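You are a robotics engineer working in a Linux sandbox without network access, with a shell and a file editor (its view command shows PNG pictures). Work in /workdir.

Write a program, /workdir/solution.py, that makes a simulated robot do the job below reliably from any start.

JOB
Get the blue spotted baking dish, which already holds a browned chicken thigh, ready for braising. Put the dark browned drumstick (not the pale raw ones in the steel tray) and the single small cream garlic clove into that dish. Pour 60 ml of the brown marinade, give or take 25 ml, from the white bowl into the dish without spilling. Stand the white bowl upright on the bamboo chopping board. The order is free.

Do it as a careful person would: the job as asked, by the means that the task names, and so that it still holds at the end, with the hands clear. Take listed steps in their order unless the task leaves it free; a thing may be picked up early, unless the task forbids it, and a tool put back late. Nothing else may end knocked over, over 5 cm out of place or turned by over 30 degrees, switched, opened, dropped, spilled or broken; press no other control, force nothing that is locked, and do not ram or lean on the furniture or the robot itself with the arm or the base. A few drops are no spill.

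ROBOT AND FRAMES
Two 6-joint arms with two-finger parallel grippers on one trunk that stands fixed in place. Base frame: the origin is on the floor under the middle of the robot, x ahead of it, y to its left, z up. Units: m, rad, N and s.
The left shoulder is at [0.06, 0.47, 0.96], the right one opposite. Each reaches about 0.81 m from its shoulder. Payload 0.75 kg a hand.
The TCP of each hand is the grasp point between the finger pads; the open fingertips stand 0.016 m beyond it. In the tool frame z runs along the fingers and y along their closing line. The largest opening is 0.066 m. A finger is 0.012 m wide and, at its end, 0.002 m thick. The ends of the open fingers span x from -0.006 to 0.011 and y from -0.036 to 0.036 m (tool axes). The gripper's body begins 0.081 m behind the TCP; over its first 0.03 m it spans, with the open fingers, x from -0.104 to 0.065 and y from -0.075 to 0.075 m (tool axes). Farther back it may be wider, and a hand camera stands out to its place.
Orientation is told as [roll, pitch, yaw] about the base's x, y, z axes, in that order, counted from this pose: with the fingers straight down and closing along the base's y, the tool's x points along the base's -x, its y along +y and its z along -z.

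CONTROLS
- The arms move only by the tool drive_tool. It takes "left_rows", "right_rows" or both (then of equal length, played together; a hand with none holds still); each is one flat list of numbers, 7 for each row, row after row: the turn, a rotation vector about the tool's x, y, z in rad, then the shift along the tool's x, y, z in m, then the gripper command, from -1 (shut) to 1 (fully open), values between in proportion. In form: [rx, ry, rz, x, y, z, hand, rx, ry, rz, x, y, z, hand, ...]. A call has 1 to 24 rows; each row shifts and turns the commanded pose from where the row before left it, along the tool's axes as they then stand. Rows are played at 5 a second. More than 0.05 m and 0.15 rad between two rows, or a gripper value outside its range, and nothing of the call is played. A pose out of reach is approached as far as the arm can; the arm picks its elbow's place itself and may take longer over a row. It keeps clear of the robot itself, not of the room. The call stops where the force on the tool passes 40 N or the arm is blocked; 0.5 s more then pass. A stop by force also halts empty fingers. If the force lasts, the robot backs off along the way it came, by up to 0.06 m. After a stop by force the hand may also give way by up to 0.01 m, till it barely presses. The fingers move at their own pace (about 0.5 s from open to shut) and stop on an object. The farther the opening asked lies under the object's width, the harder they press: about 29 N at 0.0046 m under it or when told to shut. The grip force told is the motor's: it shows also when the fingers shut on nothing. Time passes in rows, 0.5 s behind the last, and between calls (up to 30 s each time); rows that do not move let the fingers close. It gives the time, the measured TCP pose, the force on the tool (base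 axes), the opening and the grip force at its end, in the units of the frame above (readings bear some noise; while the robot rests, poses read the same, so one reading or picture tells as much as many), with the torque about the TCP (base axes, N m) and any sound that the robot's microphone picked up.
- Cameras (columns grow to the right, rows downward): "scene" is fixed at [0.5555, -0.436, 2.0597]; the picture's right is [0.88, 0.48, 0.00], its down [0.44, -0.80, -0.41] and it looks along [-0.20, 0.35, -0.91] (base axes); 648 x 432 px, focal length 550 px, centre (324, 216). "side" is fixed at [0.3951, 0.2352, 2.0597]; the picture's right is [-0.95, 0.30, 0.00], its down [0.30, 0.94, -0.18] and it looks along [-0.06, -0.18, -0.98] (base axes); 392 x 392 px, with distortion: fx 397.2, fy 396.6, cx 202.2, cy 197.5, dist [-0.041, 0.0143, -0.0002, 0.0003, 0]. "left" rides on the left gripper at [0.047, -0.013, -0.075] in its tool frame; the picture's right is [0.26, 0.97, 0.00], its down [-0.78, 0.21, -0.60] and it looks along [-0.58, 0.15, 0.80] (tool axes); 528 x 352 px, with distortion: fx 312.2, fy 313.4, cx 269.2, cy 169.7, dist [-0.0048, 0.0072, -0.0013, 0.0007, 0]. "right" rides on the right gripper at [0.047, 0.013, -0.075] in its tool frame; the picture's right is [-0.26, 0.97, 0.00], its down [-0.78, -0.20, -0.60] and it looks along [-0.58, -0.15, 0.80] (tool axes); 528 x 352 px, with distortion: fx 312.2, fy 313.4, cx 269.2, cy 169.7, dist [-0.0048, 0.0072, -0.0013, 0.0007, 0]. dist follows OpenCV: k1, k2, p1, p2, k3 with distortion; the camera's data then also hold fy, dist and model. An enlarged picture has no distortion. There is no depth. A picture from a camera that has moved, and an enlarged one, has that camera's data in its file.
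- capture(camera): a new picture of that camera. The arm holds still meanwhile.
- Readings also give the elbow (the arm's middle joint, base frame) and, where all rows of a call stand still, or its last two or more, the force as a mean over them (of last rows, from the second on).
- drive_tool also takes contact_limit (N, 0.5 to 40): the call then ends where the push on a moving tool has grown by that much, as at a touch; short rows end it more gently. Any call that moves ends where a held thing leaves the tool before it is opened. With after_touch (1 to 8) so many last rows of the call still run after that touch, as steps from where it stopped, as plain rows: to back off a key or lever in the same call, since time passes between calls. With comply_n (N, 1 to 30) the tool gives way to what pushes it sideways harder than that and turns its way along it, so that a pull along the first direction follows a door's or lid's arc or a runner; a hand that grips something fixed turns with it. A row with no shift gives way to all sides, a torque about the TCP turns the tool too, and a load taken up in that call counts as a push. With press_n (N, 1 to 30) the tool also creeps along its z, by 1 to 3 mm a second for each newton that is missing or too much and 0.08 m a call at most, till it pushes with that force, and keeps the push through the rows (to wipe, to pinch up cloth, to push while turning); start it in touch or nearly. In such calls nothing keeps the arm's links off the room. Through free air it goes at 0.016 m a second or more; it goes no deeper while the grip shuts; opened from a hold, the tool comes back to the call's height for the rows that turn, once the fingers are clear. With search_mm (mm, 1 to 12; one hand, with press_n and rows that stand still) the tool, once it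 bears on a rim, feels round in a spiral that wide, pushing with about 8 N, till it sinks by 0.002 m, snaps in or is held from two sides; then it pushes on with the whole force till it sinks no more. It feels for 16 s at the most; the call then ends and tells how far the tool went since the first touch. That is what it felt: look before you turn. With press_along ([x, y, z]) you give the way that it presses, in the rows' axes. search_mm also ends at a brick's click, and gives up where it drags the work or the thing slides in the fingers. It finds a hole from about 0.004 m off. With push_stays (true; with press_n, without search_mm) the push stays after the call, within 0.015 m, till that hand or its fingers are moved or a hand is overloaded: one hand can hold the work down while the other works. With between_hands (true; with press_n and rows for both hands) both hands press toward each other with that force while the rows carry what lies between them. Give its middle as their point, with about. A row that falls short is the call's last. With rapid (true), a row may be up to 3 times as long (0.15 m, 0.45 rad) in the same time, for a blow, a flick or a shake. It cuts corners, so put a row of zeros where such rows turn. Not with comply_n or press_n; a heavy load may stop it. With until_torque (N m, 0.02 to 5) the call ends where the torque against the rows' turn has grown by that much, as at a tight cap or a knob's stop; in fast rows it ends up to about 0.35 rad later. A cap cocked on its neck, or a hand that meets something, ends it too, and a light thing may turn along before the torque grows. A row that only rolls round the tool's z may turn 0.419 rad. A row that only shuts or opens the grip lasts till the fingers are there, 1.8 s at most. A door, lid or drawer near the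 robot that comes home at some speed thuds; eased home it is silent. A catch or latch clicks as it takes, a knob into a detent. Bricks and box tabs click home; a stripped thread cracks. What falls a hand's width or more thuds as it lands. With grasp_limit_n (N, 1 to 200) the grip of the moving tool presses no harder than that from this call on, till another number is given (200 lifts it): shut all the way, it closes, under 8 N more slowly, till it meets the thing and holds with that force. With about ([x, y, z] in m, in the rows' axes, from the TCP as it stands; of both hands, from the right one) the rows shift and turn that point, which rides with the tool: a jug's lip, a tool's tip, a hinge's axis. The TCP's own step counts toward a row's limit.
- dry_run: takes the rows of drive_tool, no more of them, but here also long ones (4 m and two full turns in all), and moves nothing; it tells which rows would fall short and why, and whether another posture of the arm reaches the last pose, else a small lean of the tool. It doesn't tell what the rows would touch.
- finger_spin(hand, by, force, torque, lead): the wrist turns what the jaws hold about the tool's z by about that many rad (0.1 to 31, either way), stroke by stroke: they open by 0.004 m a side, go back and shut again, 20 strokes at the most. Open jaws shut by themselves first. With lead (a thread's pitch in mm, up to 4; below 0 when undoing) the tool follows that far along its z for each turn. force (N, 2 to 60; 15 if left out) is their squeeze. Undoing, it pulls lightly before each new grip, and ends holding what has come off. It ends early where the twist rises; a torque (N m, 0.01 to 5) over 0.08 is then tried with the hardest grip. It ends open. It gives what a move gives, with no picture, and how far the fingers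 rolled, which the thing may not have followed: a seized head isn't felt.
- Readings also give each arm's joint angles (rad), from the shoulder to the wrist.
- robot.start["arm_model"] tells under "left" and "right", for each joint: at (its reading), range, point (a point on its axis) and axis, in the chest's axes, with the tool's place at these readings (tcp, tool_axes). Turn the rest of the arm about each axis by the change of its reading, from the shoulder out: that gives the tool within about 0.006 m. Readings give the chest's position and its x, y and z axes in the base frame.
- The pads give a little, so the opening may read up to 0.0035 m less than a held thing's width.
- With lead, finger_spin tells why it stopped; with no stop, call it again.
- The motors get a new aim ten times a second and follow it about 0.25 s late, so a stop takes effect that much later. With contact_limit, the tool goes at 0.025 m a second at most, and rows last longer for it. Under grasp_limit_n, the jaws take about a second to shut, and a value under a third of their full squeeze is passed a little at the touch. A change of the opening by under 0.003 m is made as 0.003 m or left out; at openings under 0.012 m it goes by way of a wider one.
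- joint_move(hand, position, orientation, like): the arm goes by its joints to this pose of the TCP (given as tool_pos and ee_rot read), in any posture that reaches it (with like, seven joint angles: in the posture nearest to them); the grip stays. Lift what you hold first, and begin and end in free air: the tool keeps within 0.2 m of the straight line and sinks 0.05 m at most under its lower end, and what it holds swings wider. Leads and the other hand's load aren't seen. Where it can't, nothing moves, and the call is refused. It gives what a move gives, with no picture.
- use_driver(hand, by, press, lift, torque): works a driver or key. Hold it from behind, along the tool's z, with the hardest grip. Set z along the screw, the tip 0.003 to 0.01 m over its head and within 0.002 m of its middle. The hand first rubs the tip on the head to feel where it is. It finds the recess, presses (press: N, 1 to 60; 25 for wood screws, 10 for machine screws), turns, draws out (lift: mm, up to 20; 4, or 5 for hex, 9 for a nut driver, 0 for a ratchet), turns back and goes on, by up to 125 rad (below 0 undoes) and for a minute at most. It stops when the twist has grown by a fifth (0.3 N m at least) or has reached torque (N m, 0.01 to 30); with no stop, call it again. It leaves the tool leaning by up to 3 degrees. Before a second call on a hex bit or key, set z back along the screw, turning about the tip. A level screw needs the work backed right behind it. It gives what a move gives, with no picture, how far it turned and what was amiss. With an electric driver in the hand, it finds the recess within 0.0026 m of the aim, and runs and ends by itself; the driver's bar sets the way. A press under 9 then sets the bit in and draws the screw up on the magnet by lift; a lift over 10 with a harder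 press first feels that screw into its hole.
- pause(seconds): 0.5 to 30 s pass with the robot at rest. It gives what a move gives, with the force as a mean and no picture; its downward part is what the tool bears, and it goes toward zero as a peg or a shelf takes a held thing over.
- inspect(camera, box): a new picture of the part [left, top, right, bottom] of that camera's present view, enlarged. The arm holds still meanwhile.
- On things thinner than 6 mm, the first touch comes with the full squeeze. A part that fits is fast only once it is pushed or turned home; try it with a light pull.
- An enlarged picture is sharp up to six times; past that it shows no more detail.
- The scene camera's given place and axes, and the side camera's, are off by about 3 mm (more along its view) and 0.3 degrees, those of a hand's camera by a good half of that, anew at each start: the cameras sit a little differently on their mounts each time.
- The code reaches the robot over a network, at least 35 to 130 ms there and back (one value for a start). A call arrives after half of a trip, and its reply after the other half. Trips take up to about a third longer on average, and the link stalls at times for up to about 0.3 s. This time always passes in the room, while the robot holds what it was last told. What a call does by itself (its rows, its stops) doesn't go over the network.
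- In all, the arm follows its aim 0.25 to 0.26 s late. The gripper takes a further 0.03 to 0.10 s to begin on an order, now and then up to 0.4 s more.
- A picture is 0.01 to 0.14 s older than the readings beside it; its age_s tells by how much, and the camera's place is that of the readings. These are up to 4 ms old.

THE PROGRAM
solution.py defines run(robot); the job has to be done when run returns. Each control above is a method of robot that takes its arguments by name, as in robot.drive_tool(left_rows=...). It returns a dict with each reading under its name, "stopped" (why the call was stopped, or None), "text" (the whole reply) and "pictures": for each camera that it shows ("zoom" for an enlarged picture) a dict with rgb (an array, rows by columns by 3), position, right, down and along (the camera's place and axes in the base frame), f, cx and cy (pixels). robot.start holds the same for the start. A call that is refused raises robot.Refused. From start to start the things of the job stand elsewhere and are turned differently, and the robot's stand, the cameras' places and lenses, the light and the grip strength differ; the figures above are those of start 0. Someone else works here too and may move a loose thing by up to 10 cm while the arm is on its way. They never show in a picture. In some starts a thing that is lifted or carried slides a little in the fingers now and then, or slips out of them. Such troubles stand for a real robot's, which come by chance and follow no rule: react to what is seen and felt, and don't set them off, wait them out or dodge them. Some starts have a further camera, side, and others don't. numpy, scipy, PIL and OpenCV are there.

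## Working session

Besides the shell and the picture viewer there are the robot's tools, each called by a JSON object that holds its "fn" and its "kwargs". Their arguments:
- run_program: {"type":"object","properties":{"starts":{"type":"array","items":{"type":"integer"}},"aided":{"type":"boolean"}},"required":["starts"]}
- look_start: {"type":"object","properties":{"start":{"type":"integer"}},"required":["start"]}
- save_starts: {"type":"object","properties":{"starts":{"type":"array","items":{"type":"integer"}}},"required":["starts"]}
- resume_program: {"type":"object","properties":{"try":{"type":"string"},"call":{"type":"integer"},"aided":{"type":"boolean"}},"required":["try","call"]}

Start 0 reads:
time: 0.0
left_tool_pos: [0.2712, 0.1028, 1.1638]
left_ee_rot: [0.009, 0.007, -0.004]
left_contact_force: [-0.7, -0.4, 0.1]
left_torque: [-0.03, 0.05, -0.01]
left_width: 0.066
left_finger_force: 0.0
left_joint angles: [1.049, 0.367, 0.0, 0.702, 0.002, 2.086, 1.045]
left_elbow: [0.1412, 0.3289, 1.219]
right_tool_pos: [0.2527, -0.6585, 1.1588]
right_ee_rot: [0.019, 0.017, -0.002]
right_contact_force: [0.8, -0.9, 0.8]
right_torque: [0.05, -0.01, -0.01]
right_width: 0.066
right_finger_force: 0.0
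right_joint angles: [-0.773, -0.23, 0.0, 1.487, 0.0, 1.911, -0.773]
right_elbow: [0.052, -0.463, 1.266]
chest position: [0.0, 0.0, 0.9601]
chest axes: [[1.0, -0.0002, 0.0], [0.0002, 1.0, 0.0], [0.0, 0.0, 1.0]]
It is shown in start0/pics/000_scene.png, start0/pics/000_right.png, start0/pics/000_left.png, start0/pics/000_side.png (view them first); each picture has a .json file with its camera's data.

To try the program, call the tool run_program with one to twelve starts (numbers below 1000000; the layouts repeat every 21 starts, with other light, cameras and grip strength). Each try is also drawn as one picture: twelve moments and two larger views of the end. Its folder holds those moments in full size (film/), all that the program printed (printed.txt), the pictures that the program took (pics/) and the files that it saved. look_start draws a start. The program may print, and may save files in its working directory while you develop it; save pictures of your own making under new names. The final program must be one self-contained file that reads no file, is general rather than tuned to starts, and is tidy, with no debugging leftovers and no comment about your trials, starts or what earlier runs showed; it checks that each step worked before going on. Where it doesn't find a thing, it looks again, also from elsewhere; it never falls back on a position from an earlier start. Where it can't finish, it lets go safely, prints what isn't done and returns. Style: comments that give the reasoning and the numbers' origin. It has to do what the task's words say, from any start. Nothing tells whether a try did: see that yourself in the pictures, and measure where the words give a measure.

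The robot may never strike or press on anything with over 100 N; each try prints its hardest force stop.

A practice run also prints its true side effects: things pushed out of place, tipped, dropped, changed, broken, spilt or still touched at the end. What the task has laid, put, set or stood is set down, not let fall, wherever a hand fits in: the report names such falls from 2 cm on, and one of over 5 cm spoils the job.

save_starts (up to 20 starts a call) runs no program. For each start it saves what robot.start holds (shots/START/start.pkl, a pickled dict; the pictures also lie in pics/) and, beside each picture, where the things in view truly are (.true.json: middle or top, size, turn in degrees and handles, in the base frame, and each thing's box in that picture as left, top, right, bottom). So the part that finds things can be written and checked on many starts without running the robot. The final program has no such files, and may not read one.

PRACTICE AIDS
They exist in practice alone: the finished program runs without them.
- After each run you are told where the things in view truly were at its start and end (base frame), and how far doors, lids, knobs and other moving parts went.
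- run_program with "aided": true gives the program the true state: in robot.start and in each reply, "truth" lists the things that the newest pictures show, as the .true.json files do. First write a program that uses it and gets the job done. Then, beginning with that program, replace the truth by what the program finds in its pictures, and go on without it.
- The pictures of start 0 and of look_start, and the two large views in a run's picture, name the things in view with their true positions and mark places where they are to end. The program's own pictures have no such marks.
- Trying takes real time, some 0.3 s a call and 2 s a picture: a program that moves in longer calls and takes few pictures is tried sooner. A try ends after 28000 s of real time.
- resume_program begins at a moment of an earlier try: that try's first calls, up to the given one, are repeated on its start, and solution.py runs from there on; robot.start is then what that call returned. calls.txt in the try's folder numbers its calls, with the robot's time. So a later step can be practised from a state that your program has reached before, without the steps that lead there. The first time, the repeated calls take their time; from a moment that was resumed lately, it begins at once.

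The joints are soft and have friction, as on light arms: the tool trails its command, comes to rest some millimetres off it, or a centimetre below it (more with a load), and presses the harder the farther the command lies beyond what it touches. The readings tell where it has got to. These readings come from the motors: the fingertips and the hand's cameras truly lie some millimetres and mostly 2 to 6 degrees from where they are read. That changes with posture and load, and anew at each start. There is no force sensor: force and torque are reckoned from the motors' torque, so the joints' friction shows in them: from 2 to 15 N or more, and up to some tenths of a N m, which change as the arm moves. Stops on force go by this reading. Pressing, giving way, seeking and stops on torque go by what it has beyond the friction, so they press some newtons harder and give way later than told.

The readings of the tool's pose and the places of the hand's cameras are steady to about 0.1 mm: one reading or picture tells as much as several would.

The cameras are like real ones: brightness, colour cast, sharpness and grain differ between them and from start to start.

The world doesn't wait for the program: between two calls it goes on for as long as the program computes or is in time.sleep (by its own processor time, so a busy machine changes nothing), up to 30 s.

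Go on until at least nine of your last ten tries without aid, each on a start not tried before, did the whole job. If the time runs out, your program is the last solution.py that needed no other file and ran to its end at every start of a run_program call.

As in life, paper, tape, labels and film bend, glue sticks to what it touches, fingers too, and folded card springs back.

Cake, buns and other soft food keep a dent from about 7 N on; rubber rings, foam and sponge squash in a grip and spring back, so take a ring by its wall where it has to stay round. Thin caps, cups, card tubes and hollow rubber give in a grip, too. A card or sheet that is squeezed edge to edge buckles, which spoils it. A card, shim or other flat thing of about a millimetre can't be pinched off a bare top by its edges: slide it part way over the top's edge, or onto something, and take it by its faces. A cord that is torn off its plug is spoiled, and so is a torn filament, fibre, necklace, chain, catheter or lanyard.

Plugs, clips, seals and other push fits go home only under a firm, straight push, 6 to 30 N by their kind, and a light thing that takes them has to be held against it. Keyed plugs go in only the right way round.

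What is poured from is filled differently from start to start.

```bash
cd /workdir; ls -laR . | head -60; cat start0/pics/*.json; nproc; python3 -V; python3 -c "import cv2, scipy, numpy; print(cv2.__version__, scipy.__version__, numpy.__version__)"
```

```text
.:
total 16
drwxr-xr-x  4 agent agent 4096 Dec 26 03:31 .
drwxr-xr-x 22 root  root  4096 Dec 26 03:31 ..
drwxr-xr-x  2 agent agent 4096 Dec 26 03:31 pics
drwxr-xr-x  3 agent agent 4096 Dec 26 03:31 start0

./pics:
total 8
drwxr-xr-x 2 agent agent 4096 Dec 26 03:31 .
drwxr-xr-x 4 agent agent 4096 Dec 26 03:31 ..

./start0:
total 12
drwxr-xr-x 3 agent agent 4096 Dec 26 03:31 .
drwxr-xr-x 4 agent agent 4096 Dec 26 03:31 ..
drwxr-xr-x 2 agent agent 4096 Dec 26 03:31 pics

./start0/pics:
total 1256
drwxr-xr-x 2 agent agent   4096 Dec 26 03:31 .
drwxr-xr-x 3 agent agent   4096 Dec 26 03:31 ..
-rw-r--r-- 1 agent agent    277 Jan  1  1970 000_left.json
-rw-r--r-- 1 agent agent 286516 Jan  1  1970 000_left.png
-rw-r--r-- 1 agent agent    277 Jan  1  1970 000_right.json
-rw-r--r-- 1 agent agent 242444 Jan  1  1970 000_right.png
-rw-r--r-- 1 agent agent    196 Jan  1  1970 000_scene.json
-rw-r--r-- 1 agent agent 464986 Jan  1  1970 000_scene.png
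-rw-r--r-- 1 agent agent    276 Jan  1  1970 000_side.json
-rw-r--r-- 1 agent agent 261433 Jan  1  1970 000_side.png
{"position": [0.2247, 0.0894, 1.2386], "right": [-0.2517, 0.9678, 0.0104], "down": [0.7805, 0.1966, 0.5934], "along": [0.5722, 0.1575, -0.8048], "f": 312.2, "cx": 269.2, "cy": 169.7, "fy": 313.4, "dist": [-0.0048, 0.0072, -0.0013, 0.0007, 0], "model": "radial", "age_s": 0.029}{"position": [0.2079, -0.6471, 1.2361], "right": [0.2592, 0.9658, 0.014], "down": [0.7854, -0.2192, 0.5788], "along": [0.562, -0.1391, -0.8153], "f": 312.2, "cx": 269.2, "cy": 169.7, "fy": 313.4, "dist": [-0.0048, 0.0072, -0.0013, 0.0007, 0], "model": "radial", "age_s": 0.047}{"position": [0.5555, -0.436, 2.0597], "right": [0.8755, 0.4832, 0.0], "down": [0.4417, -0.8003, -0.4055], "along": [-0.1959, 0.355, -0.9141], "f": 550.1, "cx": 324.0, "cy": 216.0, "age_s": 0.032}{"position": [0.3951, 0.2352, 2.0597], "right": [-0.9528, 0.3036, 0.0], "down": [0.2983, 0.9364, -0.1849], "along": [-0.0561, -0.1762, -0.9828], "f": 397.2, "cx": 202.2, "cy": 197.5, "fy": 396.6, "dist": [-0.041, 0.0143, -0.0002, 0.0003, 0], "model": "radial", "age_s": 0.036}2
Python 3.13.15
4.12.0 1.16.1 2.3.5
```

View /workdir/start0/pics/000_scene.png

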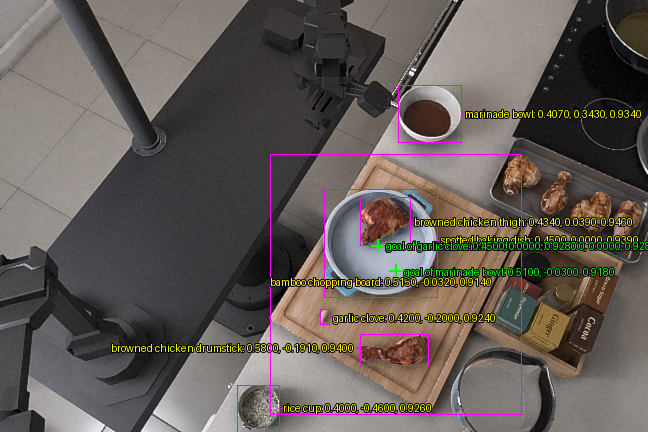

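View /workdir/start0/pics/000_right.png

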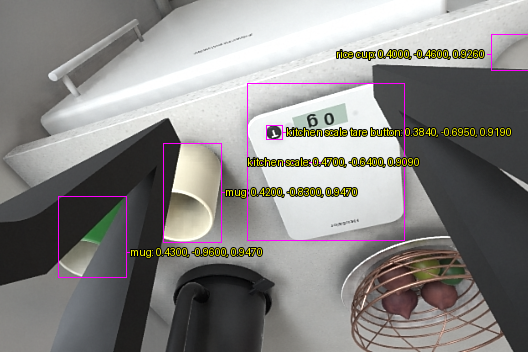

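View /workdir/start0/pics/000_left.png

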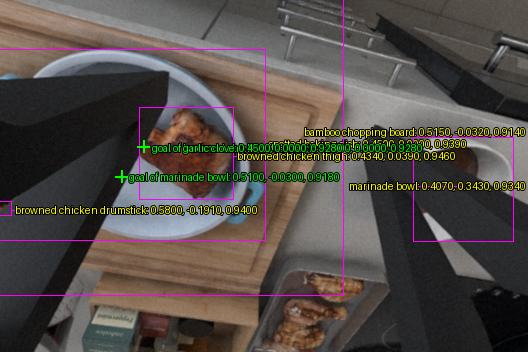

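View /workdir/start0/pics/000_side.png

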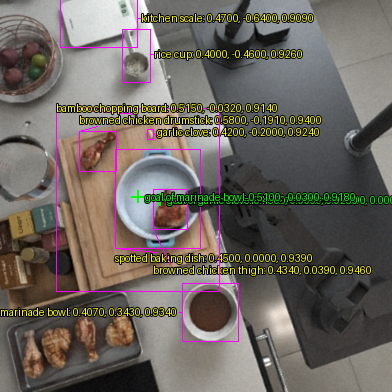

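{"fn": "save_starts", "kwargs": {"starts": [0,1,2,3,4,5,6,7,8,9,10,11,12,13,14,15,16,17,18,19]}}

```text
shots/0: start.pkl, pics/000_scene.true.json, pics/000_right.true.json, pics/000_left.true.json, pics/000_side.true.json
shots/1: start.pkl, pics/000_scene.true.json, pics/000_right.true.json, pics/000_left.true.json, pics/000_side.true.json
shots/2: start.pkl, pics/000_scene.true.json, pics/000_right.true.json, pics/000_left.true.json, pics/000_side.true.json
shots/3: start.pkl, pics/000_scene.true.json, pics/000_right.true.json, pics/000_left.true.json, pics/000_side.true.json
shots/4: start.pkl, pics/000_scene.true.json, pics/000_right.true.json, pics/000_left.true.json, pics/000_side.true.json
shots/5: start.pkl, pics/000_scene.true.json, pics/000_right.true.json, pics/000_left.true.json, pics/000_side.true.json
shots/6: start.pkl, pics/000_scene.true.json, pics/000_right.true.json, pics/000_left.true.json, pics/000_side.true.json
shots/7: start.pkl, pics/000_scene.true.json, pics/000_right.true.json, pics/000_left.true.json, pics/000_side.true.json
shots/8: start.pkl, pics/000_scene.true.json, pics/000_right.true.json, pics/000_left.true.json, pics/000_side.true.json
shots/9: start.pkl, pics/000_scene.true.json, pics/000_right.true.json, pics/000_left.true.json, pics/000_side.true.json
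shots/10: start.pkl, pics/000_scene.true.json, pics/000_right.true.json, pics/000_left.true.json, pics/000_side.true.json
shots/11: start.pkl, pics/000_scene.true.json, pics/000_right.true.json, pics/000_left.true.json, pics/000_side.true.json
shots/12: start.pkl, pics/000_scene.true.json, pics/000_right.true.json, pics/000_left.true.json, pics/000_side.true.json
shots/13: start.pkl, pics/000_scene.true.json, pics/000_right.true.json, pics/000_left.true.json, pics/000_side.true.json
shots/14: start.pkl, pics/000_scene.true.json, pics/000_right.true.json, pics/000_left.true.json, pics/000_side.true.json
shots/15: start.pkl, pics/000_scene.true.json, pics/000_right.true.json, pics/000_left.true.json, pics/000_side.true.json
shots/16: start.pkl, pics/000_scene.true.json, pics/000_right.true.json, pics/000_left.true.json, pics/000_side.true.json
shots/17: start.pkl, pics/000_scene.true.json, pics/000_right.true.json, pics/000_left.true.json, pics/000_side.true.json
shots/18: start.pkl, pics/000_scene.true.json, pics/000_right.true.json, pics/000_left.true.json, pics/000_side.true.json
shots/19: start.pkl, pics/000_scene.true.json, pics/000_right.true.json, pics/000_left.true.json, pics/000_side.true.json
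```

```bash
cd /workdir; ls shots/0/pics; cat shots/0/pics/000_scene.true.json; echo; cat shots/0/pics/000_side.true.json; echo; python3 -c "
import pickle, numpy as np
s=pickle.load(open('shots/0/start.pkl','rb'))
for k,v in s.items():
    if k=='pictures':
        for c,p in v.items():
            print(c,{a:(b.shape if isinstance(b,np.ndarray) and b.ndim==3 else b) for a,b in p.items()})
    else: print(k,repr(v))
"
```

```text
000_left.json
000_left.png
000_left.true.json
000_right.json
000_right.png
000_right.true.json
000_scene.json
000_scene.png
000_scene.true.json
000_side.json
000_side.png
000_side.true.json
{"time_s": 0.0, "things": [{"name": "browned chicken drumstick", "centre": [0.58, -0.191, 0.94], "size": [0.101, 0.123, 0.044], "yaw": -90.0, "tilt": 0, "foot_top_z": [0.918, 0.962], "box": [360, 334, 428, 365]}, {"name": "spotted baking dish", "centre": [0.45, 0.0, 0.939], "size": [0.284, 0.244, 0.041], "yaw": -105.0, "tilt": 0, "foot_top_z": [0.918, 0.959], "handles": [[0.416, -0.132, 0.946], [0.484, 0.132, 0.946]], "box": [324, 189, 437, 297]}, {"name": "garlic clove", "centre": [0.42, -0.2, 0.924], "size": [0.033, 0.014, 0.013], "yaw": -90.0, "tilt": 2, "foot_top_z": [0.918, 0.931], "box": [320, 309, 329, 324]}, {"name": "marinade bowl", "centre": [0.407, 0.343, 0.934], "size": [0.15, 0.148, 0.068], "yaw": 171.0, "tilt": 0, "foot_top_z": [0.9, 0.968], "box": [398, 85, 461, 142]}, {"name": "chopping board", "top": [0.51, -0.03, 0.918], "size": [0.4, 0.3], "yaw": -90.0}, {"name": "kitchen scale tare button", "centre": [0.384, -0.695, 0.919], "handles": [[0.384, -0.695, 0.921]], "moves": "slides", "axis": [0.0, 0.0, -1.0], "now": -0.0, "shut_open": [0.0, 0.002]}, {"name": "browned chicken thigh", "centre": [0.434, 0.039, 0.946], "size": [0.117, 0.105, 0.043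], "yaw": -90.0, "tilt": 0, "foot_top_z": [0.925, 0.967], "box": [360, 197, 410, 245]}, {"name": "mug", "centre": [0.42, -0.83, 0.947], "size": [0.116, 0.078, 0.095], "yaw": -60.0, "tilt": 0, "foot_top_z": [0.9, 0.995], "handles": [[0.447, -0.877, 0.955]]}, {"name": "kitchen scale", "centre": [0.47, -0.64, 0.909], "size": [0.17, 0.22, 0.018], "yaw": -90.0, "tilt": 0, "foot_top_z": [0.9, 0.918]}, {"name": "rice cup", "centre": [0.4, -0.46, 0.926], "size": [0.165, 0.078, 0.052], "yaw": -90.0, "tilt": 0, "foot_top_z": [0.9, 0.952], "handles": [[0.4, -0.509, 0.95]], "box": [237, 385, 279, 432]}, {"name": "bamboo chopping board", "centre": [0.515, -0.032, 0.914], "size": [0.46, 0.372, 0.029], "yaw": -92.0, "tilt": 0, "foot_top_z": [0.9, 0.928], "box": [270, 154, 521, 414]}, {"name": "mug", "centre": [0.43, -0.96, 0.947], "size": [0.116, 0.078, 0.095], "yaw": -150.0, "tilt": 0, "foot_top_z": [0.9, 0.995], "handles": [[0.383, -0.987, 0.955]]}]}
{"time_s": 0.0, "things": [{"name": "browned chicken drumstick", "centre": [0.58, -0.191, 0.94], "size": [0.101, 0.123, 0.044], "yaw": -90.0, "tilt": 0, "foot_top_z": [0.918, 0.962], "box": [79, 131, 116, 171]}, {"name": "spotted baking dish", "centre": [0.45, 0.0, 0.939], "size": [0.284, 0.244, 0.041], "yaw": -105.0, "tilt": 0, "foot_top_z": [0.918, 0.959], "handles": [[0.416, -0.132, 0.946], [0.484, 0.132, 0.946]], "box": [115, 149, 200, 248]}, {"name": "garlic clove", "centre": [0.42, -0.2, 0.924], "size": [0.033, 0.014, 0.013], "yaw": -90.0, "tilt": 2, "foot_top_z": [0.918, 0.931], "box": [147, 129, 153, 139]}, {"name": "marinade bowl", "centre": [0.407, 0.343, 0.934], "size": [0.15, 0.148, 0.068], "yaw": 171.0, "tilt": 0, "foot_top_z": [0.9, 0.968], "box": [182, 283, 238, 341]}, {"name": "chopping board", "top": [0.51, -0.03, 0.918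], "size": [0.4, 0.3], "yaw": -90.0}, {"name": "kitchen scale tare button", "centre": [0.384, -0.695, 0.919], "handles": [[0.384, -0.695, 0.921]], "moves": "slides", "axis": [0.0, 0.0, -1.0], "now": -0.0, "shut_open": [0.0, 0.002]}, {"name": "browned chicken thigh", "centre": [0.434, 0.039, 0.946], "size": [0.117, 0.105, 0.043], "yaw": -90.0, "tilt": 0, "foot_top_z": [0.925, 0.967], "box": [153, 189, 187, 229]}, {"name": "mug", "centre": [0.42, -0.83, 0.947], "size": [0.116, 0.078, 0.095], "yaw": -60.0, "tilt": 0, "foot_top_z": [0.9, 0.995], "handles": [[0.447, -0.877, 0.955]]}, {"name": "kitchen scale", "centre": [0.47, -0.64, 0.909], "size": [0.17, 0.22, 0.018], "yaw": -90.0, "tilt": 0, "foot_top_z": [0.9, 0.918], "box": [60, -6, 137, 47]}, {"name": "rice cup", "centre": [0.4, -0.46, 0.926], "size": [0.165, 0.078, 0.052], "yaw": -90.0, "tilt": 0, "foot_top_z": [0.9, 0.952], "handles": [[0.4, -0.509, 0.95]], "box": [122, 29, 150, 82]}, {"name": "bamboo chopping board", "centre": [0.515, -0.032, 0.914], "size": [0.46, 0.372, 0.029], "yaw": -92.0, "tilt": 0, "foot_top_z": [0.9, 0.928], "box": [56, 108, 219, 291]}, {"name": "mug", "centre": [0.43, -0.96, 0.947], "size": [0.116, 0.078, 0.095], "yaw": -150.0, "tilt": 0, "foot_top_z": [0.9, 0.995], "handles": [[0.383, -0.987, 0.955]]}]}
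stopped None
text 'time: 0.0\nleft_tool_pos: [0.2712, 0.1028, 1.1638]\nleft_ee_rot: [0.009, 0.007, -0.004]\nleft_contact_force: [-0.7, -0.4, 0.1]\nleft_torque: [-0.03, 0.05, -0.01]\nleft_width: 0.066\nleft_finger_force: 0.0\nleft_joint angles: [1.049, 0.367, 0.0, 0.702, 0.002, 2.086, 1.045]\nleft_elbow: [0.1412, 0.3289, 1.219]\nright_tool_pos: [0.2527, -0.6585, 1.1588]\nright_ee_rot: [0.019, 0.017, -0.002]\nright_contact_force: [0.8, -0.9, 0.8]\nright_torque: [0.05, -0.01, -0.01]\nright_width: 0.066\nright_finger_force: 0.0\nright_joint angles: [-0.773, -0.23, 0.0, 1.487, 0.0, 1.911, -0.773]\nright_elbow: [0.052, -0.463, 1.266]\nchest position: [0.0, 0.0, 0.9601]\nchest axes: [[1.0, -0.0002, 0.0], [0.0002, 1.0, 0.0], [0.0, 0.0, 1.0]]'
time 0.0
left_tool_pos [0.2712, 0.1028, 1.1638]
left_ee_rot [0.009, 0.007, -0.004]
left_contact_force [-0.7, -0.4, 0.1]
left_torque [-0.03, 0.05, -0.01]
left_width 0.066
left_finger_force 0.0
left_joint angles [1.049, 0.367, 0.0, 0.702, 0.002, 2.086, 1.045]
left_elbow [0.1412, 0.3289, 1.219]
right_tool_pos [0.2527, -0.6585, 1.1588]
right_ee_rot [0.019, 0.017, -0.002]
right_contact_force [0.8, -0.9, 0.8]
right_torque [0.05, -0.01, -0.01]
right_width 0.066
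right_finger_force 0.0
right_joint angles [-0.773, -0.23, 0.0, 1.487, 0.0, 1.911, -0.773]
right_elbow [0.052, -0.463, 1.266]
chest position [0.0, 0.0, 0.9601]
chest axes [[1.0, -0.0002, 0.0], [0.0002, 1.0, 0.0], [0.0, 0.0, 1.0]]
scene {'position': array([ 0.5555, -0.436 ,  2.0597]), 'right': array([0.8755, 0.4832, 0.    ]), 'down': array([ 0.4417, -0.8003, -0.4055]), 'along': array([-0.1959,  0.355 , -0.9141]), 'f': 550.1, 'cx': 324.0, 'cy': 216.0, 'age_s': 0.032, 'rgb': (432, 648, 3)}
right {'position': array([ 0.2079, -0.6471,  1.2361]), 'right': array([0.2592, 0.9658, 0.014 ]), 'down': array([ 0.7854, -0.2192,  0.5788]), 'along': array([ 0.562 , -0.1391, -0.8153]), 'f': 312.2, 'cx': 269.2, 'cy': 169.7, 'fy': 313.4, 'dist': array([-0.0048,  0.0072, -0.0013,  0.0007,  0.    ]), 'model': 'radial', 'age_s': 0.047, 'rgb': (352, 528, 3)}
left {'position': array([0.2247, 0.0894, 1.2386]), 'right': array([-0.2517,  0.9678,  0.0104]), 'down': array([0.7805, 0.1966, 0.5934]), 'along': array([ 0.5722,  0.1575, -0.8048]), 'f': 312.2, 'cx': 269.2, 'cy': 169.7, 'fy': 313.4, 'dist': array([-0.0048,  0.0072, -0.0013,  0.0007,  0.    ]), 'model': 'radial', 'age_s': 0.029, 'rgb': (352, 528, 3)}
side {'position': array([0.3951, 0.2352, 2.0597]), 'right': array([-0.9528,  0.3036,  0.    ]), 'down': array([ 0.2983,  0.9364, -0.1849]), 'along': array([-0.0561, -0.1762, -0.9828]), 'f': 397.2, 'cx': 202.2, 'cy': 197.5, 'fy': 396.6, 'dist': array([-0.041 ,  0.0143, -0.0002,  0.0003,  0.    ]), 'model': 'radial', 'age_s': 0.036, 'rgb': (392, 392, 3)}
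arm_model {'left': {'at': [1.04824, 0.36617, 0.0, 0.70162, 0.00209, 2.0848, 1.0458], 'range': [[-3.05433, 3.05433], [-1.81514, 1.22173], [0.0, 0.0], [0.03491, 3.10669], [-3.05433, 3.05433], [-1.8326, 2.19911], [-3.05433, 3.05433]], 'point': [[0.06, 0.47, -0.048], [0.06, 0.47, 0.0], [0.06, 0.47, 0.0], [0.1414, 0.3287, 0.2588], [0.2288, 0.1769, 0.3552], [0.2725, 0.101, 0.4034], [0.2718, 0.1019, 0.2987]], 'axis': [[0.0, 0.0, -1.0], [0.8666, 0.4991, 0.0], [0.0, 0.0, 0.0], [0.8666, 0.4991, 0.0], [-0.4373, 0.7592, -0.4821], [0.8671, 0.4982, -0.0019], [0.0072, -0.0087, 0.9999]], 'slides': [False, False, False, False, False, False, False], 'tcp': [0.2712, 0.1027, 0.2037], 'tool_axes': [[-1.0, 0.0027, 0.0064], [0.0028, 1.0, 0.0086], [-0.0064, 0.0087, -0.9999]]}, 'right': {'at': [-0.77388, -0.22986, 0.0, 1.48667, 0.00087, 1.91114, -0.77318], 'range': [[-3.05433, 3.05433], [-1.81514, 1.22173], [0.0, 0.0], [0.03491, 3.10669], [-3.05433, 3.05433], [-1.8326, 2.19911], [-3.05433, 3.05433]], 'point': [[0.06, -0.47, -0.0481], [0.06, -0.47, 0.0], [0.06, -0.47, 0.0], [0.0526, -0.4627, 0.3057], [0.1886, -0.5957, 0.3675], [0.2566, -0.6622, 0.3984], [0.2547, -0.6602, 0.2937]], 'axis': [[0.0, 0.0, 1.0], [0.699, 0.7152, 0.0], [0.0, 0.0, 0.0], [0.699, 0.7152, 0.0], [0.6802, -0.6648, 0.309], [0.6988, 0.7153, 0.0008], [-0.0182, 0.0189, -0.9997]], 'slides': [False, False, False, False, False, False, False], 'tcp': [0.2531, -0.6584, 0.1987], 'tool_axes': [[-0.9998, 0.0011, 0.0174], [0.0014, 0.9998, 0.0188], [-0.0174, 0.0189, -0.9997]]}}
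```

{"fn": "save_starts", "kwargs": {"starts": [20,21,22,23,24,25,26,27,28,29,30,31,32,33,34,35,36,37,38,39]}}

```text
shots/20: start.pkl, pics/000_scene.true.json, pics/000_right.true.json, pics/000_left.true.json, pics/000_side.true.json
shots/21: start.pkl, pics/000_scene.true.json, pics/000_right.true.json, pics/000_left.true.json, pics/000_side.true.json
shots/22: start.pkl, pics/000_scene.true.json, pics/000_right.true.json, pics/000_left.true.json, pics/000_side.true.json
shots/23: start.pkl, pics/000_scene.true.json, pics/000_right.true.json, pics/000_left.true.json, pics/000_side.true.json
shots/24: start.pkl, pics/000_scene.true.json, pics/000_right.true.json, pics/000_left.true.json, pics/000_side.true.json
shots/25: start.pkl, pics/000_scene.true.json, pics/000_right.true.json, pics/000_left.true.json, pics/000_side.true.json
shots/26: start.pkl, pics/000_scene.true.json, pics/000_right.true.json, pics/000_left.true.json, pics/000_side.true.json
shots/27: start.pkl, pics/000_scene.true.json, pics/000_right.true.json, pics/000_left.true.json, pics/000_side.true.json
shots/28: start.pkl, pics/000_scene.true.json, pics/000_right.true.json, pics/000_left.true.json, pics/000_side.true.json
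shots/29: start.pkl, pics/000_scene.true.json, pics/000_right.true.json, pics/000_left.true.json, pics/000_side.true.json
shots/30: start.pkl, pics/000_scene.true.json, pics/000_right.true.json, pics/000_left.true.json, pics/000_side.true.json
shots/31: start.pkl, pics/000_scene.true.json, pics/000_right.true.json, pics/000_left.true.json, pics/000_side.true.json
shots/32: start.pkl, pics/000_scene.true.json, pics/000_right.true.json, pics/000_left.true.json, pics/000_side.true.json
shots/33: start.pkl, pics/000_scene.true.json, pics/000_right.true.json, pics/000_left.true.json, pics/000_side.true.json
shots/34: start.pkl, pics/000_scene.true.json, pics/000_right.true.json, pics/000_left.true.json, pics/000_side.true.json
shots/35: start.pkl, pics/000_scene.true.json, pics/000_right.true.json, pics/000_left.true.json, pics/000_side.true.json
shots/36: start.pkl, pics/000_scene.true.json, pics/000_right.true.json, pics/000_left.true.json, pics/000_side.true.json
shots/37: start.pkl, pics/000_scene.true.json, pics/000_right.true.json, pics/000_left.true.json, pics/000_side.true.json
shots/38: start.pkl, pics/000_scene.true.json, pics/000_right.true.json, pics/000_left.true.json, pics/000_side.true.json
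shots/39: start.pkl, pics/000_scene.true.json, pics/000_right.true.json, pics/000_left.true.json, pics/000_side.true.json
```

```bash
cd /workdir; mkdir -p dev; cat > dev/montage.py <<'E'
import pickle, numpy as np, json, cv2
from PIL import Image
for g in range(4):
    ims=[]
    for i in range(g*6,g*6+6):
        s=pickle.load(open(f'shots/{i}/start.pkl','rb'))
        im=s['pictures']['scene']['rgb'].copy()
        cv2.putText(im,str(i),(5,25),0,0.9,(255,255,0),2)
        ims.append(im)
    H=max(i.shape[0] for i in ims);W=max(i.shape[1] for i in ims)
    out=np.zeros((H*3,W*2,3),np.uint8)
    for k,im in enumerate(ims):
        out[(k//2)*H:(k//2)*H+im.shape[0],(k%2)*W:(k%2)*W+im.shape[1]]=im
    Image.fromarray(out).save(f'dev/m{g}.png')
for i in range(40):
    s=pickle.load(open(f'shots/{i}/start.pkl','rb'))
    t=json.load(open(f'shots/{i}/pics/000_scene.true.json'))['things']
    d={x['name']:x for x in t}
    o=f"{i:2d} "
    for n in ['browned chicken drumstick','spotted baking dish','garlic clove','marinade bowl','bamboo chopping board','browned chicken thigh']:
        x=d.get(n)
        o+= f"{n.split()[-1][:5]} {x['centre'][0]:.3f},{x['centre'][1]:.3f},{x['centre'][2]:.3f} {x['yaw']:.0f}| " if x else 'none '
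    p=s['pictures']['scene']
    print(o, p['position'],p['rgb'].shape[:2],round(p['f']), 'side' in s['pictures'])
E
python3 dev/montage.py
```

```text
 0 drums 0.580,-0.191,0.940 -90| dish 0.450,0.000,0.939 -105| clove 0.420,-0.200,0.924 -90| bowl 0.407,0.343,0.934 171| board 0.515,-0.032,0.914 -92| thigh 0.434,0.039,0.946 -90|  [ 0.5555 -0.436   2.0597] (432, 648) 550 True
 1 drums 0.580,-0.191,0.940 -90| dish 0.450,0.000,0.939 -105| clove 0.420,-0.200,0.924 -90| bowl 0.446,0.365,0.934 77| none none  [0.8918 0.74   1.4988] (432, 648) 594 True
 2 drums 0.530,-0.191,0.940 -90| dish 0.400,0.000,0.939 -105| clove 0.370,-0.200,0.924 -90| bowl 0.392,0.309,0.934 -83| board 0.465,-0.032,0.914 -92| thigh 0.384,0.039,0.946 -90|  [ 0.6969 -0.7279  1.2601] (432, 648) 504 True
 3 drums 0.580,-0.241,0.940 -90| dish 0.450,-0.050,0.939 -105| clove 0.420,-0.250,0.924 -90| bowl 0.500,0.363,0.934 -77| board 0.515,-0.082,0.914 -92| thigh 0.434,-0.011,0.946 -90|  [ 1.0224 -0.9126  1.3981] (432, 648) 544 True
 4 drums 0.580,-0.291,0.940 -90| dish 0.450,-0.100,0.939 -105| clove 0.420,-0.300,0.924 -90| bowl 0.492,0.265,0.934 73| board 0.515,-0.132,0.914 -92| thigh 0.434,-0.061,0.946 -90|  [ 0.448  -0.8313  1.4149] (432, 648) 535 True
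 5 drums 0.530,-0.191,0.940 -90| dish 0.400,0.000,0.939 -105| clove 0.370,-0.200,0.924 -90| bowl 0.366,0.344,0.934 -134| board 0.465,-0.032,0.914 -92| thigh 0.384,0.039,0.946 -90|  [0.8411 0.789  1.4513] (432, 648) 594 True
 6 drums 0.530,-0.291,0.940 -90| dish 0.400,-0.100,0.939 -105| clove 0.370,-0.300,0.924 -90| bowl 0.455,0.277,0.934 -74| board 0.465,-0.132,0.914 -92| thigh 0.384,-0.061,0.946 -90|  [0.9855 0.7305 1.3721] (432, 648) 594 True
 7 drums 0.530,-0.191,0.940 -90| dish 0.400,0.000,0.939 -105| clove 0.370,-0.200,0.924 -90| bowl 0.445,0.349,0.934 -67| board 0.465,-0.032,0.914 -92| thigh 0.384,0.039,0.946 -90|  [ 0.6467 -0.7325  1.2995] (432, 648) 496 True
 8 drums 0.530,-0.291,0.940 -90| dish 0.400,-0.100,0.939 -105| clove 0.370,-0.300,0.924 -90| bowl 0.373,0.330,0.934 -51| board 0.465,-0.132,0.914 -92| thigh 0.384,-0.061,0.946 -90|  [ 0.2826 -0.8095  1.4616] (432, 648) 582 True
 9 drums 0.530,-0.191,0.940 -90| dish 0.400,0.000,0.939 -105| clove 0.370,-0.200,0.924 -90| bowl 0.458,0.390,0.934 88| board 0.465,-0.031,0.914 -92| thigh 0.384,0.040,0.946 -90|  [0.842  0.8195 1.4227] (432, 648) 594 True
10 drums 0.530,-0.291,0.940 -90| dish 0.400,-0.100,0.939 -105| clove 0.370,-0.300,0.924 -90| bowl 0.419,0.292,0.934 41| board 0.465,-0.131,0.914 -92| thigh 0.384,-0.060,0.946 -90|  [ 0.4823 -0.8662  1.2471] (432, 648) 531 True
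11 drums 0.580,-0.241,0.940 -90| dish 0.450,-0.050,0.939 -105| clove 0.420,-0.250,0.924 -90| bowl 0.404,0.346,0.934 11| none none  [0.7282 0.8327 1.4631] (432, 648) 594 True
12 drums 0.580,-0.241,0.940 -90| dish 0.450,-0.050,0.939 -105| clove 0.420,-0.250,0.924 -90| bowl 0.456,0.375,0.934 -125| board 0.515,-0.082,0.914 -92| thigh 0.434,-0.011,0.946 -90|  [0.9325 0.8123 1.4   ] (432, 648) 594 True
13 drums 0.530,-0.291,0.940 -90| dish 0.400,-0.100,0.939 -105| clove 0.370,-0.300,0.924 -90| bowl 0.373,0.232,0.934 164| board 0.465,-0.132,0.914 -92| thigh 0.384,-0.061,0.946 -90|  [0.9693 0.7445 1.3775] (432, 648) 594 True
14 drums 0.580,-0.241,0.940 -90| dish 0.450,-0.050,0.939 -105| clove 0.420,-0.250,0.924 -90| bowl 0.486,0.337,0.934 -84| none none  [-0.1364  1.1174  1.5134] (432, 648) 594 True
15 drums 0.580,-0.191,0.940 -90| dish 0.450,0.000,0.939 -105| clove 0.420,-0.200,0.924 -90| bowl 0.414,0.412,0.934 76| board 0.515,-0.031,0.914 -92| thigh 0.434,0.040,0.946 -90|  [-0.2823 -0.8485  1.2497] (432, 648) 553 True
16 drums 0.580,-0.241,0.940 -90| dish 0.450,-0.050,0.939 -105| clove 0.420,-0.250,0.924 -90| bowl 0.445,0.303,0.934 -14| board 0.515,-0.082,0.914 -92| thigh 0.434,-0.011,0.946 -90|  [ 0.6769 -0.7497  1.4082] (432, 648) 482 True
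17 drums 0.580,-0.241,0.940 -90| dish 0.450,-0.050,0.939 -105| clove 0.420,-0.250,0.924 -90| bowl 0.402,0.325,0.934 -8| board 0.515,-0.081,0.914 -92| thigh 0.434,-0.010,0.946 -90|  [ 0.8185 -0.7388  1.2643] (432, 648) 495 True
18 drums 0.530,-0.241,0.940 -90| dish 0.400,-0.050,0.939 -105| clove 0.370,-0.250,0.924 -90| bowl 0.393,0.362,0.934 66| board 0.465,-0.081,0.914 -92| thigh 0.384,-0.010,0.946 -90|  [ 0.531  -0.8021  1.3106] (432, 648) 510 True
19 drums 0.530,-0.241,0.940 -90| dish 0.400,-0.050,0.939 -105| clove 0.370,-0.250,0.924 -90| bowl 0.427,0.307,0.934 -4| board 0.465,-0.081,0.914 -92| thigh 0.384,-0.010,0.946 -90|  [ 0.3497 -0.8198  1.3371] (432, 648) 564 True
20 drums 0.530,-0.191,0.940 -90| dish 0.400,0.000,0.939 -105| clove 0.370,-0.200,0.924 -90| bowl 0.354,0.308,0.934 -167| board 0.465,-0.032,0.914 -92| thigh 0.384,0.039,0.946 -90|  [ 0.8321 -0.5943  1.441 ] (432, 648) 478 True
21 drums 0.580,-0.191,0.940 -90| dish 0.450,0.000,0.939 -105| clove 0.420,-0.200,0.924 -90| bowl 0.407,0.343,0.934 171| board 0.515,-0.032,0.914 -92| thigh 0.434,0.039,0.946 -90|  [0.7736 0.7883 1.3968] (432, 648) 594 True
22 drums 0.580,-0.191,0.940 -90| dish 0.450,0.000,0.939 -105| clove 0.420,-0.200,0.924 -90| bowl 0.446,0.365,0.934 77| board 0.515,-0.032,0.914 -92| thigh 0.434,0.039,0.946 -90|  [0.8522 0.7918 1.3719] (432, 648) 594 True
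23 drums 0.530,-0.191,0.940 -90| dish 0.400,0.000,0.939 -105| clove 0.370,-0.200,0.924 -90| bowl 0.392,0.309,0.934 -83| board 0.465,-0.031,0.914 -92| thigh 0.384,0.040,0.946 -90|  [ 0.8309 -0.5958  1.4389] (432, 648) 479 True
24 drums 0.580,-0.241,0.940 -90| dish 0.450,-0.050,0.939 -105| clove 0.420,-0.250,0.924 -90| bowl 0.500,0.363,0.934 -77| board 0.515,-0.082,0.914 -92| thigh 0.434,-0.011,0.946 -90|  [ 0.9633 -0.566   1.4708] (432, 648) 488 True
25 drums 0.580,-0.291,0.940 -90| dish 0.450,-0.100,0.939 -105| clove 0.420,-0.300,0.924 -90| bowl 0.492,0.265,0.934 73| none none  [0.8852 0.785  1.4463] (432, 648) 594 True
26 drums 0.530,-0.191,0.940 -90| dish 0.400,0.000,0.939 -105| clove 0.370,-0.200,0.924 -90| bowl 0.366,0.344,0.934 -134| board 0.465,-0.032,0.914 -92| thigh 0.384,0.039,0.946 -90|  [0.9145 0.7071 1.4134] (432, 648) 594 True
27 drums 0.530,-0.291,0.940 -90| dish 0.400,-0.100,0.939 -105| clove 0.370,-0.300,0.924 -90| bowl 0.455,0.277,0.934 -74| board 0.465,-0.132,0.914 -92| thigh 0.384,-0.061,0.946 -90|  [ 0.7893 -0.7182  1.4352] (432, 648) 480 True
28 drums 0.530,-0.191,0.940 -90| dish 0.400,0.000,0.939 -105| clove 0.370,-0.200,0.924 -90| bowl 0.445,0.349,0.934 -66| board 0.465,-0.031,0.914 -92| thigh 0.384,0.040,0.946 -90|  [0.8815 0.7622 1.4413] (432, 648) 594 True
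29 drums 0.530,-0.291,0.940 -90| dish 0.400,-0.100,0.939 -105| clove 0.370,-0.300,0.924 -90| bowl 0.373,0.330,0.934 -51| board 0.465,-0.131,0.914 -92| thigh 0.384,-0.060,0.946 -90|  [0.7853 0.835  1.4691] (432, 648) 594 True
30 drums 0.530,-0.191,0.940 -90| dish 0.400,0.000,0.939 -105| clove 0.370,-0.200,0.924 -90| bowl 0.458,0.390,0.934 88| board 0.465,-0.032,0.914 -92| thigh 0.384,0.039,0.946 -90|  [ 0.9934 -0.8329  1.4459] (432, 648) 540 True
31 drums 0.530,-0.291,0.940 -90| dish 0.400,-0.100,0.939 -105| clove 0.370,-0.300,0.924 -90| bowl 0.419,0.292,0.934 41| board 0.465,-0.131,0.914 -92| thigh 0.384,-0.060,0.946 -90|  [ 0.3118 -0.8262  1.4244] (432, 648) 577 True
32 drums 0.580,-0.241,0.940 -90| dish 0.450,-0.050,0.939 -105| clove 0.420,-0.250,0.924 -90| bowl 0.404,0.346,0.934 11| board 0.515,-0.082,0.914 -92| thigh 0.434,-0.011,0.946 -90|  [1.0368 0.5997 1.495 ] (432, 648) 594 True
33 drums 0.580,-0.241,0.940 -90| dish 0.450,-0.050,0.939 -105| clove 0.420,-0.250,0.924 -90| bowl 0.456,0.375,0.934 -125| board 0.515,-0.082,0.914 -92| thigh 0.434,-0.011,0.946 -90|  [ 0.3568 -0.7849  1.4134] (432, 648) 569 True
34 drums 0.530,-0.291,0.940 -90| dish 0.400,-0.100,0.939 -105| clove 0.370,-0.300,0.924 -90| bowl 0.373,0.232,0.934 164| board 0.465,-0.132,0.914 -92| thigh 0.384,-0.061,0.946 -90|  [ 0.8808 -0.6581  1.4425] (432, 648) 484 True
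35 drums 0.580,-0.241,0.940 -90| dish 0.450,-0.050,0.939 -105| clove 0.420,-0.250,0.924 -90| bowl 0.486,0.337,0.934 -84| board 0.515,-0.082,0.914 -92| thigh 0.434,-0.011,0.946 -90|  [ 0.1049 -0.7735  1.2577] (432, 648) 594 True
36 drums 0.580,-0.191,0.940 -90| dish 0.450,0.000,0.939 -105| clove 0.420,-0.200,0.924 -90| bowl 0.414,0.412,0.934 76| board 0.515,-0.032,0.914 -92| thigh 0.434,0.039,0.946 -90|  [0.7924 0.8475 1.4297] (432, 648) 594 True
37 drums 0.580,-0.241,0.940 -90| dish 0.450,-0.050,0.939 -105| clove 0.420,-0.250,0.924 -90| bowl 0.445,0.303,0.934 -14| board 0.515,-0.082,0.914 -92| thigh 0.434,-0.011,0.946 -90|  [1.0415 0.6053 1.3933] (432, 648) 594 True
38 drums 0.580,-0.241,0.940 -90| dish 0.450,-0.050,0.939 -105| clove 0.420,-0.250,0.924 -90| bowl 0.402,0.325,0.934 -8| board 0.515,-0.082,0.914 -92| thigh 0.434,-0.011,0.946 -90|  [0.9396 0.6449 1.5014] (432, 648) 594 True
39 drums 0.530,-0.241,0.940 -90| dish 0.400,-0.050,0.939 -105| clove 0.370,-0.250,0.924 -90| bowl 0.393,0.362,0.934 66| board 0.465,-0.082,0.914 -92| thigh 0.384,-0.011,0.946 -90|  [ 0.6996 -0.7472  1.338 ] (432, 648) 482 True
```

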